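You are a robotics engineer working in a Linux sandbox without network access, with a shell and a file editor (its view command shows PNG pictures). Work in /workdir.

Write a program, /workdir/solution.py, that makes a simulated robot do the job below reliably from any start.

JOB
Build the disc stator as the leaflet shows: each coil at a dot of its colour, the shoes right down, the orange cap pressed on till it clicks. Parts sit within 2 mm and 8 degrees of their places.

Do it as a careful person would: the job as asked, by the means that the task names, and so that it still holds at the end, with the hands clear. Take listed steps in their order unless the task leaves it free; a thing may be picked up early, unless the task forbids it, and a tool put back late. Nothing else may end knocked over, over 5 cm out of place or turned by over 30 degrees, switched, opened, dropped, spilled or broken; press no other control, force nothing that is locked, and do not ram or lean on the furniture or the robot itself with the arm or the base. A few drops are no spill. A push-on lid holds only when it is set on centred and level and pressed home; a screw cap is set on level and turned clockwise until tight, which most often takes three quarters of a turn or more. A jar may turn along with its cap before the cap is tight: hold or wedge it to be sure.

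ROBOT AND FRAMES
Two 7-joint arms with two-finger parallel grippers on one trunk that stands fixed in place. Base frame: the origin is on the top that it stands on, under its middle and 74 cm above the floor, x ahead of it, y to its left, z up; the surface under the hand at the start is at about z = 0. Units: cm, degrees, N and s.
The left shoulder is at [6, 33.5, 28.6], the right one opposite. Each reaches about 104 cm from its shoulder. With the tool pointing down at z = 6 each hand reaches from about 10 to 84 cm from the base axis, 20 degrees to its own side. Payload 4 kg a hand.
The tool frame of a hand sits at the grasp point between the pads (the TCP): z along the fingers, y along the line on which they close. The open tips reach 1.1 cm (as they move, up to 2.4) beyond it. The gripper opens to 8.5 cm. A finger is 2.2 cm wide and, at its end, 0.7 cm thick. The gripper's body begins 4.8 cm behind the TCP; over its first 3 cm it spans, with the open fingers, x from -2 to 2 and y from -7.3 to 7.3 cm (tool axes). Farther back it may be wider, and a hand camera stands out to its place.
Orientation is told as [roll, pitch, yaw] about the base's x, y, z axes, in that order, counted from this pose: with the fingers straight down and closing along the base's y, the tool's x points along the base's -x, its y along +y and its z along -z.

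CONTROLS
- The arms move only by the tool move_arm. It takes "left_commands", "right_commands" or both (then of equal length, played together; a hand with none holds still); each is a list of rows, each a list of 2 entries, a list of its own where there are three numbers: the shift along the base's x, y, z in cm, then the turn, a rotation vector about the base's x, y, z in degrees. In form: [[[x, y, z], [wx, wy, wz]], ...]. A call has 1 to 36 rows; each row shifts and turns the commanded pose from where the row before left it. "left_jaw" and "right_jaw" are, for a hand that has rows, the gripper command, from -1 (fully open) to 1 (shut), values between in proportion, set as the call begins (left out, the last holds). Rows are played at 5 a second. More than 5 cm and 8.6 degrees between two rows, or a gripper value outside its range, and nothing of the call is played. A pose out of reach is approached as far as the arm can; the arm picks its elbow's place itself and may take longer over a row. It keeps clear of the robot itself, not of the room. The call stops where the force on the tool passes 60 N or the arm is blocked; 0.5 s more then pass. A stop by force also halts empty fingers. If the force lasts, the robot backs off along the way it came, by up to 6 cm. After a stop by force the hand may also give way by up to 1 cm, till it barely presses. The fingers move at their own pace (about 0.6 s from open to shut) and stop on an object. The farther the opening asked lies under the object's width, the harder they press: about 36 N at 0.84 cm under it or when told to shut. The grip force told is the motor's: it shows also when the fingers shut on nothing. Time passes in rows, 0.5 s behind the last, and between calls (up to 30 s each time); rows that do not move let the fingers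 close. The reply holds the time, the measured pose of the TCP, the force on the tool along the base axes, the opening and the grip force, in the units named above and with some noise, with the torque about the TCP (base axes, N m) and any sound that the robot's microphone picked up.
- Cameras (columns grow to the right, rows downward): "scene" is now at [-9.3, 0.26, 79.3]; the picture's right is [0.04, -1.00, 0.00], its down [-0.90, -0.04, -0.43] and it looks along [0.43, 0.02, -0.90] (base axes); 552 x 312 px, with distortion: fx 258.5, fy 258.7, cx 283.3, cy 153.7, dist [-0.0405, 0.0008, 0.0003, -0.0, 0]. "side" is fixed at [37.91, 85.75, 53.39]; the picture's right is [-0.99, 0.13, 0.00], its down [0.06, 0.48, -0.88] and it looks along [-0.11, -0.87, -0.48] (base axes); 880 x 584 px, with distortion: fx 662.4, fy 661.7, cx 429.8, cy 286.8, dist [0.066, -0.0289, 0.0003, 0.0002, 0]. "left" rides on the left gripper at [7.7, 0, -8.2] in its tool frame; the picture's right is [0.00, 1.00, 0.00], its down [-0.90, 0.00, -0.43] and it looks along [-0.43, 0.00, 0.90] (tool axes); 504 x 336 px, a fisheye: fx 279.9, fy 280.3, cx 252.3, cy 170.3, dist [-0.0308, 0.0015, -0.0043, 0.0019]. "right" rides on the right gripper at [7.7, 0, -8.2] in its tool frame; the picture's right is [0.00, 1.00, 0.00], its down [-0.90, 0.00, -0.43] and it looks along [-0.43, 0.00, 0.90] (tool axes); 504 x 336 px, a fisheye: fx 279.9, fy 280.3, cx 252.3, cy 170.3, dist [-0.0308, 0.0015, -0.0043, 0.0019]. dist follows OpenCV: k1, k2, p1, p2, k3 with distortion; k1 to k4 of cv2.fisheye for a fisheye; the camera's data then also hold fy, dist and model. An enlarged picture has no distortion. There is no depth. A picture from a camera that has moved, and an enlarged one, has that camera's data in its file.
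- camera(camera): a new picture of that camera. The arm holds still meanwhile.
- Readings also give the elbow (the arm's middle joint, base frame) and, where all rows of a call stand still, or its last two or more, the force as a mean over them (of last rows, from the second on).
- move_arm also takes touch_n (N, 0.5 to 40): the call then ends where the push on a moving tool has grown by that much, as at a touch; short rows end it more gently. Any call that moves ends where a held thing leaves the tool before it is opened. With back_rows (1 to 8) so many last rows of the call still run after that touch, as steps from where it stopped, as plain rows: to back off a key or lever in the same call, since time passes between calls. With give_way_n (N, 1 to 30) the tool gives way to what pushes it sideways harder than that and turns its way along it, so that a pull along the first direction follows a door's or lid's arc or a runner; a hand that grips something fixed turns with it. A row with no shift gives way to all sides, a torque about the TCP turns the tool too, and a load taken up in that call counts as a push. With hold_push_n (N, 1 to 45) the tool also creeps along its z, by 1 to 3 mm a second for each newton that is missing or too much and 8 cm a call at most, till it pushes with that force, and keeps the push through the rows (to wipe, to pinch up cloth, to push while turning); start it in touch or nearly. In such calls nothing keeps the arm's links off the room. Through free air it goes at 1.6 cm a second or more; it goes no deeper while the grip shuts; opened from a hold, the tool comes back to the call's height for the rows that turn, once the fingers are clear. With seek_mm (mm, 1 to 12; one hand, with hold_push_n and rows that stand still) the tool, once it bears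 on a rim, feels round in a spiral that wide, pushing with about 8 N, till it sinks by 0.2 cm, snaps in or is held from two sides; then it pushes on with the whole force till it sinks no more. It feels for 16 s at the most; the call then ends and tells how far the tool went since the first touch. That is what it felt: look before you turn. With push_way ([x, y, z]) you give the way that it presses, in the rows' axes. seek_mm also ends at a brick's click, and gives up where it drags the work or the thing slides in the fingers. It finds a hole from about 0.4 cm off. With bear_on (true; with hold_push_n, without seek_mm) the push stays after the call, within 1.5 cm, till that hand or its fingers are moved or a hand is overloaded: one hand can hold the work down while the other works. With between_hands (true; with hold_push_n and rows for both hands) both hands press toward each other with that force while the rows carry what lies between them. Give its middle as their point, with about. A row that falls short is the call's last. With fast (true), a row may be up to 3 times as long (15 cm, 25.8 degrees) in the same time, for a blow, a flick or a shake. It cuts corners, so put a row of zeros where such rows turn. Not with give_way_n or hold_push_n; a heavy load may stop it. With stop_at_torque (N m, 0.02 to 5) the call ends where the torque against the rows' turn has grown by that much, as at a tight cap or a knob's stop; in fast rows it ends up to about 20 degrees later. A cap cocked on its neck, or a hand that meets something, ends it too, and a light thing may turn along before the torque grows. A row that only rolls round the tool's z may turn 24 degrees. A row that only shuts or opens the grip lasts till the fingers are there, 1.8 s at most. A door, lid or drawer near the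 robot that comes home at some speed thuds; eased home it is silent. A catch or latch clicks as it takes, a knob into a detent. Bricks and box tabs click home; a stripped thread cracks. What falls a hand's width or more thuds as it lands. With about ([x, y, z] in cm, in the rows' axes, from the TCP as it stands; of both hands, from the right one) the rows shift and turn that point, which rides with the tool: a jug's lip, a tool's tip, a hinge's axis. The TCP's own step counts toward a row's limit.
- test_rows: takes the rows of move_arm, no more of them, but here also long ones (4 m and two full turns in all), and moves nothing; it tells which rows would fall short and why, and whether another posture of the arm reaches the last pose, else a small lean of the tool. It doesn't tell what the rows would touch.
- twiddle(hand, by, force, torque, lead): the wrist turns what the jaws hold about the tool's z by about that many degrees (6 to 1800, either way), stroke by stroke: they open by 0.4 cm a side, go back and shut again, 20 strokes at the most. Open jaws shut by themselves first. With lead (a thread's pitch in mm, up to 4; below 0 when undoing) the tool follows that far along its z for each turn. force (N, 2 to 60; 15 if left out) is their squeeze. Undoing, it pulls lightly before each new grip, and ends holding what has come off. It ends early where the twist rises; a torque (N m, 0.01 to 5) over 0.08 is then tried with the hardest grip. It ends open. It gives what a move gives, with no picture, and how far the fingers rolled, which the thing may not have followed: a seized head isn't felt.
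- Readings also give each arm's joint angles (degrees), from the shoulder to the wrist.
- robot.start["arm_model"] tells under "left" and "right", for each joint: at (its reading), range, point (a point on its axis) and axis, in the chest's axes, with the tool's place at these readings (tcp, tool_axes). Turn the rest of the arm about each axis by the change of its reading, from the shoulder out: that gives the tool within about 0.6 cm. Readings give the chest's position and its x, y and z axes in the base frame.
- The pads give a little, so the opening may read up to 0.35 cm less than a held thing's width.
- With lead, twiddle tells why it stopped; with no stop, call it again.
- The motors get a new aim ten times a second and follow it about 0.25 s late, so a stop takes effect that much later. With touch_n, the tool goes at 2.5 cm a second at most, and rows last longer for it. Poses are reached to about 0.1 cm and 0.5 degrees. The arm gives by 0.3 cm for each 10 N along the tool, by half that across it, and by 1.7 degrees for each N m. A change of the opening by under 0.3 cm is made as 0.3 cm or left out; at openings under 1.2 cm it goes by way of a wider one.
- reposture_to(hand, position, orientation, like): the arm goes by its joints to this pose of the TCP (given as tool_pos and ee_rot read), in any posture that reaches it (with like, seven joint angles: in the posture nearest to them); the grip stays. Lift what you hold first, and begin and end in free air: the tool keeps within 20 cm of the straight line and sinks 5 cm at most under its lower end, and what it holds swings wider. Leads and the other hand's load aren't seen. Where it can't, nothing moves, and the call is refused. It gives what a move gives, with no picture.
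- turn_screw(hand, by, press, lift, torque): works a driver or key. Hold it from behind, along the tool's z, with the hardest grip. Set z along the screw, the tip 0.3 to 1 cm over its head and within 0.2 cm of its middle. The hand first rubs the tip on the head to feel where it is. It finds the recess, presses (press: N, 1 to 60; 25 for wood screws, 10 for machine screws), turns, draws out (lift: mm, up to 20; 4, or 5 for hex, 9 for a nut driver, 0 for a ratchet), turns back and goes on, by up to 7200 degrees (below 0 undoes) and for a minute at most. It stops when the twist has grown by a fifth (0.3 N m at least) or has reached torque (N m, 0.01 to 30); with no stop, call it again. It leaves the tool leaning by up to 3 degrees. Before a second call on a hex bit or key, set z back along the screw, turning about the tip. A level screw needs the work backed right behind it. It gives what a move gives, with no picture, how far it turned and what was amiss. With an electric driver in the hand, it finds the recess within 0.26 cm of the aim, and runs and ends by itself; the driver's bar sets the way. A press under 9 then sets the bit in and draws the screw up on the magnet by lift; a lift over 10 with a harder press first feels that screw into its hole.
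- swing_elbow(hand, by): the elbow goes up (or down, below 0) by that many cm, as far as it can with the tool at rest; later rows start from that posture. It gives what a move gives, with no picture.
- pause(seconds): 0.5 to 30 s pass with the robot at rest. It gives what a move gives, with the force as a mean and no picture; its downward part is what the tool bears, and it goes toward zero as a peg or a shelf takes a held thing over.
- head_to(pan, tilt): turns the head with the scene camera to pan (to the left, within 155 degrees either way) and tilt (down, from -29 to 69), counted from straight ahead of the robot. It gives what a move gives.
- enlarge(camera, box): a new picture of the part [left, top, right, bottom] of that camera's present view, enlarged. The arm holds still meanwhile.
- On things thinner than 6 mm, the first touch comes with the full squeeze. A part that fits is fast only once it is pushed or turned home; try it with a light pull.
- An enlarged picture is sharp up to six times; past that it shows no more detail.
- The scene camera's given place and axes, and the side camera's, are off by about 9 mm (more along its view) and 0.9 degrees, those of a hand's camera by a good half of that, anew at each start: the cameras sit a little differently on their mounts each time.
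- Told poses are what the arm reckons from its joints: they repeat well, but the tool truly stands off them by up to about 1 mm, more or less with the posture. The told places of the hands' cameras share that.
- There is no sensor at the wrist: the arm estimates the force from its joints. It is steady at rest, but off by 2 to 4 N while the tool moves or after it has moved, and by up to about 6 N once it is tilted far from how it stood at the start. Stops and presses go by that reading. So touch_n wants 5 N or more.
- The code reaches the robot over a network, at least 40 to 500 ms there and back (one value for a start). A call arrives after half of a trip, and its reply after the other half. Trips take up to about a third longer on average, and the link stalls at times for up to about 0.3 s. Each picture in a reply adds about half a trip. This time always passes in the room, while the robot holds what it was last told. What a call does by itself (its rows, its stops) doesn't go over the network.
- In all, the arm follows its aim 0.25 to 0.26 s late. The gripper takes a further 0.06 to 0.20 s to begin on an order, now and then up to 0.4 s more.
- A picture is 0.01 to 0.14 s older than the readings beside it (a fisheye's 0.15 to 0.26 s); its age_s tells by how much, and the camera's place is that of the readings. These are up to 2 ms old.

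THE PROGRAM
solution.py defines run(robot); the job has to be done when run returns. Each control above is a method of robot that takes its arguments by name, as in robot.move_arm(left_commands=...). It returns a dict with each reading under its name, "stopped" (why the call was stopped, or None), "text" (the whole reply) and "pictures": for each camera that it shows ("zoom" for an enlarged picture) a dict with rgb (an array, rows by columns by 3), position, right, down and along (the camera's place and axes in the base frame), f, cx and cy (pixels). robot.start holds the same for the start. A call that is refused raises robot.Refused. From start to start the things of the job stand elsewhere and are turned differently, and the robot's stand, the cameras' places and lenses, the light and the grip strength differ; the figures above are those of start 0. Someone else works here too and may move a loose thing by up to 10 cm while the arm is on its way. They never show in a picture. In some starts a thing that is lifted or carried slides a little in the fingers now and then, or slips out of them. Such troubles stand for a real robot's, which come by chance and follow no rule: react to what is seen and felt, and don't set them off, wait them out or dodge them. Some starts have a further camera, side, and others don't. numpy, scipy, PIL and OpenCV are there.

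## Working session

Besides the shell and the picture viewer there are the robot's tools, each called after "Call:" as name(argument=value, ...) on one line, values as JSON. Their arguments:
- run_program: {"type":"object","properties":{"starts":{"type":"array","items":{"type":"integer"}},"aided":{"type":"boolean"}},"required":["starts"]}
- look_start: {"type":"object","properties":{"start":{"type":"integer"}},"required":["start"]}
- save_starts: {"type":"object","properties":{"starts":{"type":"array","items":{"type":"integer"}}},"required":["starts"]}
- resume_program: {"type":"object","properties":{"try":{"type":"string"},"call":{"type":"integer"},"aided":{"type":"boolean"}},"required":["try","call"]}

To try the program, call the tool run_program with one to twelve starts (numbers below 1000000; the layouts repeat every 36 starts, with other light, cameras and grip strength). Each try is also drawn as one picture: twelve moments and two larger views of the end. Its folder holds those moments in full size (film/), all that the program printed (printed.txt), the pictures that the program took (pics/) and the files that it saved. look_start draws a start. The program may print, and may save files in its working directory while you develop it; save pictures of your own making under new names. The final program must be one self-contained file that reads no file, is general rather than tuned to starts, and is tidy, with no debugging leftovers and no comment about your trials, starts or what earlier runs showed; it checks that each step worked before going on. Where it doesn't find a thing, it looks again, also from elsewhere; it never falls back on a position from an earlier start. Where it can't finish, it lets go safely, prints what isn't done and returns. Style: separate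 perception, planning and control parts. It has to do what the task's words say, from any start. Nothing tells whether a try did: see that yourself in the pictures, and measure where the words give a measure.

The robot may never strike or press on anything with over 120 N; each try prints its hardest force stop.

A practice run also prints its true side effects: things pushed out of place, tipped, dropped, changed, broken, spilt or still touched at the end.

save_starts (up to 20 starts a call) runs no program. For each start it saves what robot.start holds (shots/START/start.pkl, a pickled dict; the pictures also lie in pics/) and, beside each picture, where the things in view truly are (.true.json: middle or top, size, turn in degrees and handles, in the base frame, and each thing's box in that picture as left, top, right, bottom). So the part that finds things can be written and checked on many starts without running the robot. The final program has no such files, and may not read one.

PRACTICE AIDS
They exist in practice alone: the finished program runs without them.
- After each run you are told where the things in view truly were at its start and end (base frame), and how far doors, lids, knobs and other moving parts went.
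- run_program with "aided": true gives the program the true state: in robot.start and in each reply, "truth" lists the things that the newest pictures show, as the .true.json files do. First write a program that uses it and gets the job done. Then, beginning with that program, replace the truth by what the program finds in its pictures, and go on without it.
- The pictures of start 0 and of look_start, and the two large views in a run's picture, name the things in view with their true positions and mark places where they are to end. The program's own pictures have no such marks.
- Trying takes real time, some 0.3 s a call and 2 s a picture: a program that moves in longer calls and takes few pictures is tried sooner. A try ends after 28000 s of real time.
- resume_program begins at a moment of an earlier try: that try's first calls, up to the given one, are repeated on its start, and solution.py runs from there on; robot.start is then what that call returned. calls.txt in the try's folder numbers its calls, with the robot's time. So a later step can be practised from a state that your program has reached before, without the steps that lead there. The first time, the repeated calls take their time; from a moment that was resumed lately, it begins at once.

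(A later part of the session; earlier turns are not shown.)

```bash
cd /workdir; cut -c1-230 runs/012_start0/log.txt | sed 's/np.float64//g' | grep -E "PRINT|HANDLE|plan|scan|hold_push|refit|END" | awk '$1<700' | cut -c1-330
```

```text
 304.2   -0 HANDLE blue coil [24.03, -24.01, 1.91] yaw 70.2 tilt 90.9 s 0.74 after call 131
 304.2    1 plan ('left', 'SHIFT', [36.0, -16.0, 0.0], 'lean 56', 'w 3.74 cost 50')
 309.6    7 plan ('left', 'SHIFT', [36.0, -16.0, 0.0], 'lean 42', 'w 3.71 cost 50')
 316.8   16 plan ('left', 'SHIFT', [36.0, -16.0, 0.0], 'lean 42', 'w 4.25 cost 47')
 336.4   37 refit 32 blue coil [35.93, -16.07, 2.45] yaw 40.4 tilt 1.3 s 0.70 slid [0.07, 0.03, 0.04] [0.3, -0.9, 0.0]
 344.1   44 HANDLE blue coil [36.0, -16.0, 0.0] yaw 40.0 tilt 0.0 s 1.00 after call 145
 344.1   44 plan ('left', 'seat', [32.7, 4.1, 1.7], 'lean 0', 'w 3.24 cost 0')
 347.8   49 plan ('left', 'seat', [32.7, 4.1, 1.7], 'lean 0', 'w 3.24 cost 0')
 360.6   63 refit 39 blue coil [32.65, 4.09, 5.5] yaw 30.7 tilt 0.2 s 0.75 slid [-0.0, 0.04, -0.08] [-0.3, 0.1, -0.5]
 362.8   66 refit 42 blue coil [32.86, 4.0, 4.45] yaw 31.7 tilt 0.5 s 0.75 slid [-0.0, -0.02, -0.03] [-0.4, 0.0, -1.2]
 368.9   86 PRINT GAP blue coil True 0.05 entry 2.22
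 372.4  102 PRINT GAP seated (array([0.02, 0.  , 0.11]), array([ 0.8, -0.1, -0.4]))
 380.1  118 HANDLE yellow co [17.39, -38.65, 0.0] yaw -53.3 tilt 0.0 s 0.70 after call 172
 380.1  118 plan ('left', 'SHIFT', [36.0, -16.0, 0.0], 'lean 14', 'w 3.24 cost 24')
 396.8  126 plan ('left', 'SHIFT', [36.0, -16.0, 0.0], 'lean 21', 'w 3.24 cost 22')
 414.1  144 refit 63 yellow co [35.95, -16.03, 2.56] yaw -20.7 tilt 0.3 s 0.56 slid [-0.07, -0.03, 0.0] [0.2, -0.4, 0.4]
 423.1  153 HANDLE yellow co [36.0, -16.0, 0.0] yaw -20.0 tilt 0.0 s 1.00 after call 184
 423.1  153 plan ('left', 'seat', [25.5, 4.0, 1.7], 'lean 0', 'w 3.24 cost 11')
 429.2  159 plan ('left', 'seat', [25.5, 4.0, 1.7], 'lean 0', 'w 3.24 cost 11')
 441.2  170 PRINT Setback: the yellow coil slipped out of the fingers.
 444.9  174 scan [36.0, -15.0, 0.0] ['yellow co [39.21, -17.25, 1.63] yaw -136.6 tilt 88.3 s 0.88']
 444.9  174 HANDLE yellow co [39.21, -17.25, 1.63] yaw -136.6 tilt 88.3 s 0.88 after call 195
 444.9  175 plan ('left', 'SHIFT', [38.0, -18.0, 0.0], 'lean 35', 'w 4.25 cost 49')
 448.6  179 plan ('left', 'SHIFT', [40.0, -16.0, 2.2], 'lean 35', 'w 4.25 cost 45')
 455.9  185 plan ('left', 'SHIFT', [40.0, -16.0, 0.0], 'lean 35', 'w 4.25 cost 44')
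 472.3  201 PRINT Setback: the yellow coil slipped out of the fingers.
 476.4  206 scan [40.0, -16.0, 0.0] ['yellow co [40.46, -15.67, 0.0] yaw 13.2 tilt 0.0 s 0.97']
 476.4  206 HANDLE yellow co [40.46, -15.67, 0.0] yaw 13.2 tilt 0.0 s 0.97 after call 208
 476.4  206 plan ('left', 'seat', [25.5, 4.0, 1.7], 'lean 0', 'w 3.24 cost 10')
 480.8  210 plan ('left', 'seat', [25.5, 4.0, 1.7], 'lean 0', 'w 3.24 cost 10')
 496.4  227 refit 93 yellow co [25.39, 3.94, 5.48] yaw 150.0 tilt 0.5 s 0.76 slid [-0.1, 0.01, -0.12] [-0.3, -0.0, 0.5]
 498.7  230 refit 96 yellow co [25.5, 4.08, 4.45] yaw 150.3 tilt 0.4 s 0.76 slid [0.02, -0.0, -0.01] [-0.2, 0.5, 0.1]
 505.2  253 PRINT GAP yellow coil True 0.03 entry 2.22
 508.6  270 PRINT GAP seated (array([0.01, 0.01, 0.08]), array([ 0.7, -0. , -0. ]))
 508.6  271 HANDLE pole shoe [25.14, 29.04, -0.0] yaw -1.7 tilt 0.0 s 0.86 after call 223
 508.6  271 plan None
 512.9  277 plan ('right', 'seat', [32.8, -0.1, 2.7], 'lean 0', 'w 2.68 cost 0')
 528.0  291 plan ('right', 'seat', [32.8, -0.1, 2.7], 'lean 0', 'w 2.68 cost 0')
 547.5  312 refit 129 pole shoe [32.77, -0.1, 5.49] yaw -29.7 tilt 1.0 s 0.63 slid [-0.01, -0.06, -0.09] [-0.1, -1.0, -0.1]
 549.7  315 refit 132 pole shoe [32.83, 0.09, 4.4] yaw -30.7 tilt 0.3 s 0.64 slid [0.03, -0.0, -0.03] [0.0, 0.1, 0.5]
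 553.4  322 PRINT GAP pole shoe True 1.13 entry 1.2
 571.4  412   #239 move_arm r 3 {'hold_push_n': 10, 'seek_mm': 2} [32.93, 0.05, 6.56] F [-2.0, -5.0, 6.0] o 2.69 q3 -3 q7 9  || the right tool went since the first touch: [0.0, 0.01, -0.01]
 571.4  412 PRINT GAP after seek 0.18
 573.4  423   #240 move_arm r 5 {'hold_push_n': 12} [32.93, 0.06, 6.56] F [-3.0, -6.0, 11.0] o 2.69 q3 -3 q7 9  || 
 573.4  423 PRINT GAP after push 12 0.18
 575.4  433   #241 move_arm r 5 {'hold_push_n': 25} [32.98, 0.11, 6.31] F [-5.0, -8.0, 22.0] o 2.69 q3 -2 q7 9  || 
 575.4  433 PRINT GAP after push 25 -0.07
 579.4  442 PRINT GAP seated (array([-0.02,  0.08,  0.31]), array([-0. , -0.1,  0.9]))
 579.4  442 HANDLE pole shoe [30.6, 29.63, 0.4] yaw 0.0 tilt 0.0 s 0.84 after call 244
 579.4  442 plan ('right', 'seat', [32.8, 4.3, 2.7], 'lean 0', 'w 2.68 cost 1')
 582.9  447 plan ('right', 'seat', [32.8, 4.3, 2.7], 'lean 0', 'w 2.68 cost 1')
 602.1  465 refit 160 pole shoe [32.92, 4.22, 5.54] yaw 29.9 tilt 1.0 s 0.54 slid [0.02, 0.02, -0.09] [0.1, -0.8, 0.4]
 605.1  469 refit 163 pole shoe [32.77, 4.29, 4.41] yaw 30.3 tilt 0.1 s 0.52 slid [-0.02, 0.04, -0.04] [0.1, -0.1, 0.1]
 609.4  476 PRINT GAP pole shoe True 1.12 entry 1.2
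 627.5  562   #257 move_arm r 3 {'hold_push_n': 10, 'seek_mm': 2} [32.82, 4.25, 6.51] F [-1.0, -6.0, 7.0] o 2.69 q3 -19 q7 51  || the right tool went since the first touch: [0.0, 0.02, -0.01]
 627.5  562 PRINT GAP after seek 0.2
 629.5  572   #258 move_arm r 5 {'hold_push_n': 12} [32.83, 4.26, 6.51] F [0.0, -8.0, 11.0] o 2.69 q3 -19 q7 52  || 
 629.5  572 PRINT GAP after push 12 0.2
 631.4  582   #259 move_arm r 5 {'hold_push_n': 25} [32.8, 4.29, 6.28] F [-2.0, -10.0, 21.0] o 2.69 q3 -19 q7 52  || 
 631.4  582 PRINT GAP after push 25 -0.03
 635.0  592 PRINT GAP seated (array([0.  , 0.08, 0.31]), array([0.2, 0.2, 0.4]))
 635.0  592 HANDLE pole shoe [24.58, 24.11, 0.4] yaw -0.1 tilt 0.0 s 0.83 after call 262
 635.0  592 plan ('right', 'seat', [29.2, -2.1, 2.7], 'lean 0', 'w 2.68 cost 1')
 638.6  597 plan ('right', 'seat', [29.2, -2.1, 2.7], 'lean 0', 'w 2.68 cost 1')
 655.2  612 refit 182 pole shoe [29.08, -1.93, 5.44] yaw -89.3 tilt 1.6 s 0.61 slid [-0.18, -0.07, -0.09] [-0.2, -1.6, -0.0]
 657.9  616 refit 185 pole shoe [29.29, -2.02, 4.49] yaw -89.8 tilt 0.3 s 0.64 slid [0.03, -0.02, -0.04] [-0.1, -0.0, 0.0]
 662.9  628 PRINT GAP pole shoe True 0.22 entry 1.2
 664.9  637   #275 move_arm r 5 {'hold_push_n': 12} [29.32, -2.2, 6.56] F [-2.0, -4.0, 11.0] o 2.69 q3 11 q7 -43  || 
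 664.9  637 PRINT GAP after push 12 0.2
 666.9  647   #276 move_arm r 5 {'hold_push_n': 25} [29.32, -2.2, 6.48] F [-2.0, -6.0, 23.0] o 2.69 q3 11 q7 -43  || 
 666.9  647 PRINT GAP after push 25 0.12
 670.6  657 PRINT GAP seated (array([-0.  ,  0.06,  0.31]), array([ 0.3,  0.5, -0.1]))
 670.6  657 HANDLE pole shoe [30.66, 24.16, 0.4] yaw 0.8 tilt 0.0 s 0.82 after call 279
 670.6  657 plan ('right', 'seat', [29.2, 6.3, 2.7], 'lean 0', 'w 2.68 cost 2')
 675.4  663 plan ('right', 'seat', [29.2, 6.3, 2.7], 'lean 0', 'w 2.68 cost 2')
 693.6  681 refit 211 pole shoe [29.27, 6.35, 5.55] yaw 89.9 tilt 1.1 s 0.44 slid [-0.09, 0.08, -0.08] [0.2, -0.9, 0.7]
 696.4  684 refit 214 pole shoe [29.17, 6.37, 4.48] yaw 90.7 tilt 0.9 s 0.58 slid [-0.01, 0.05, -0.04] [-0.0, -0.6, -0.5]
```

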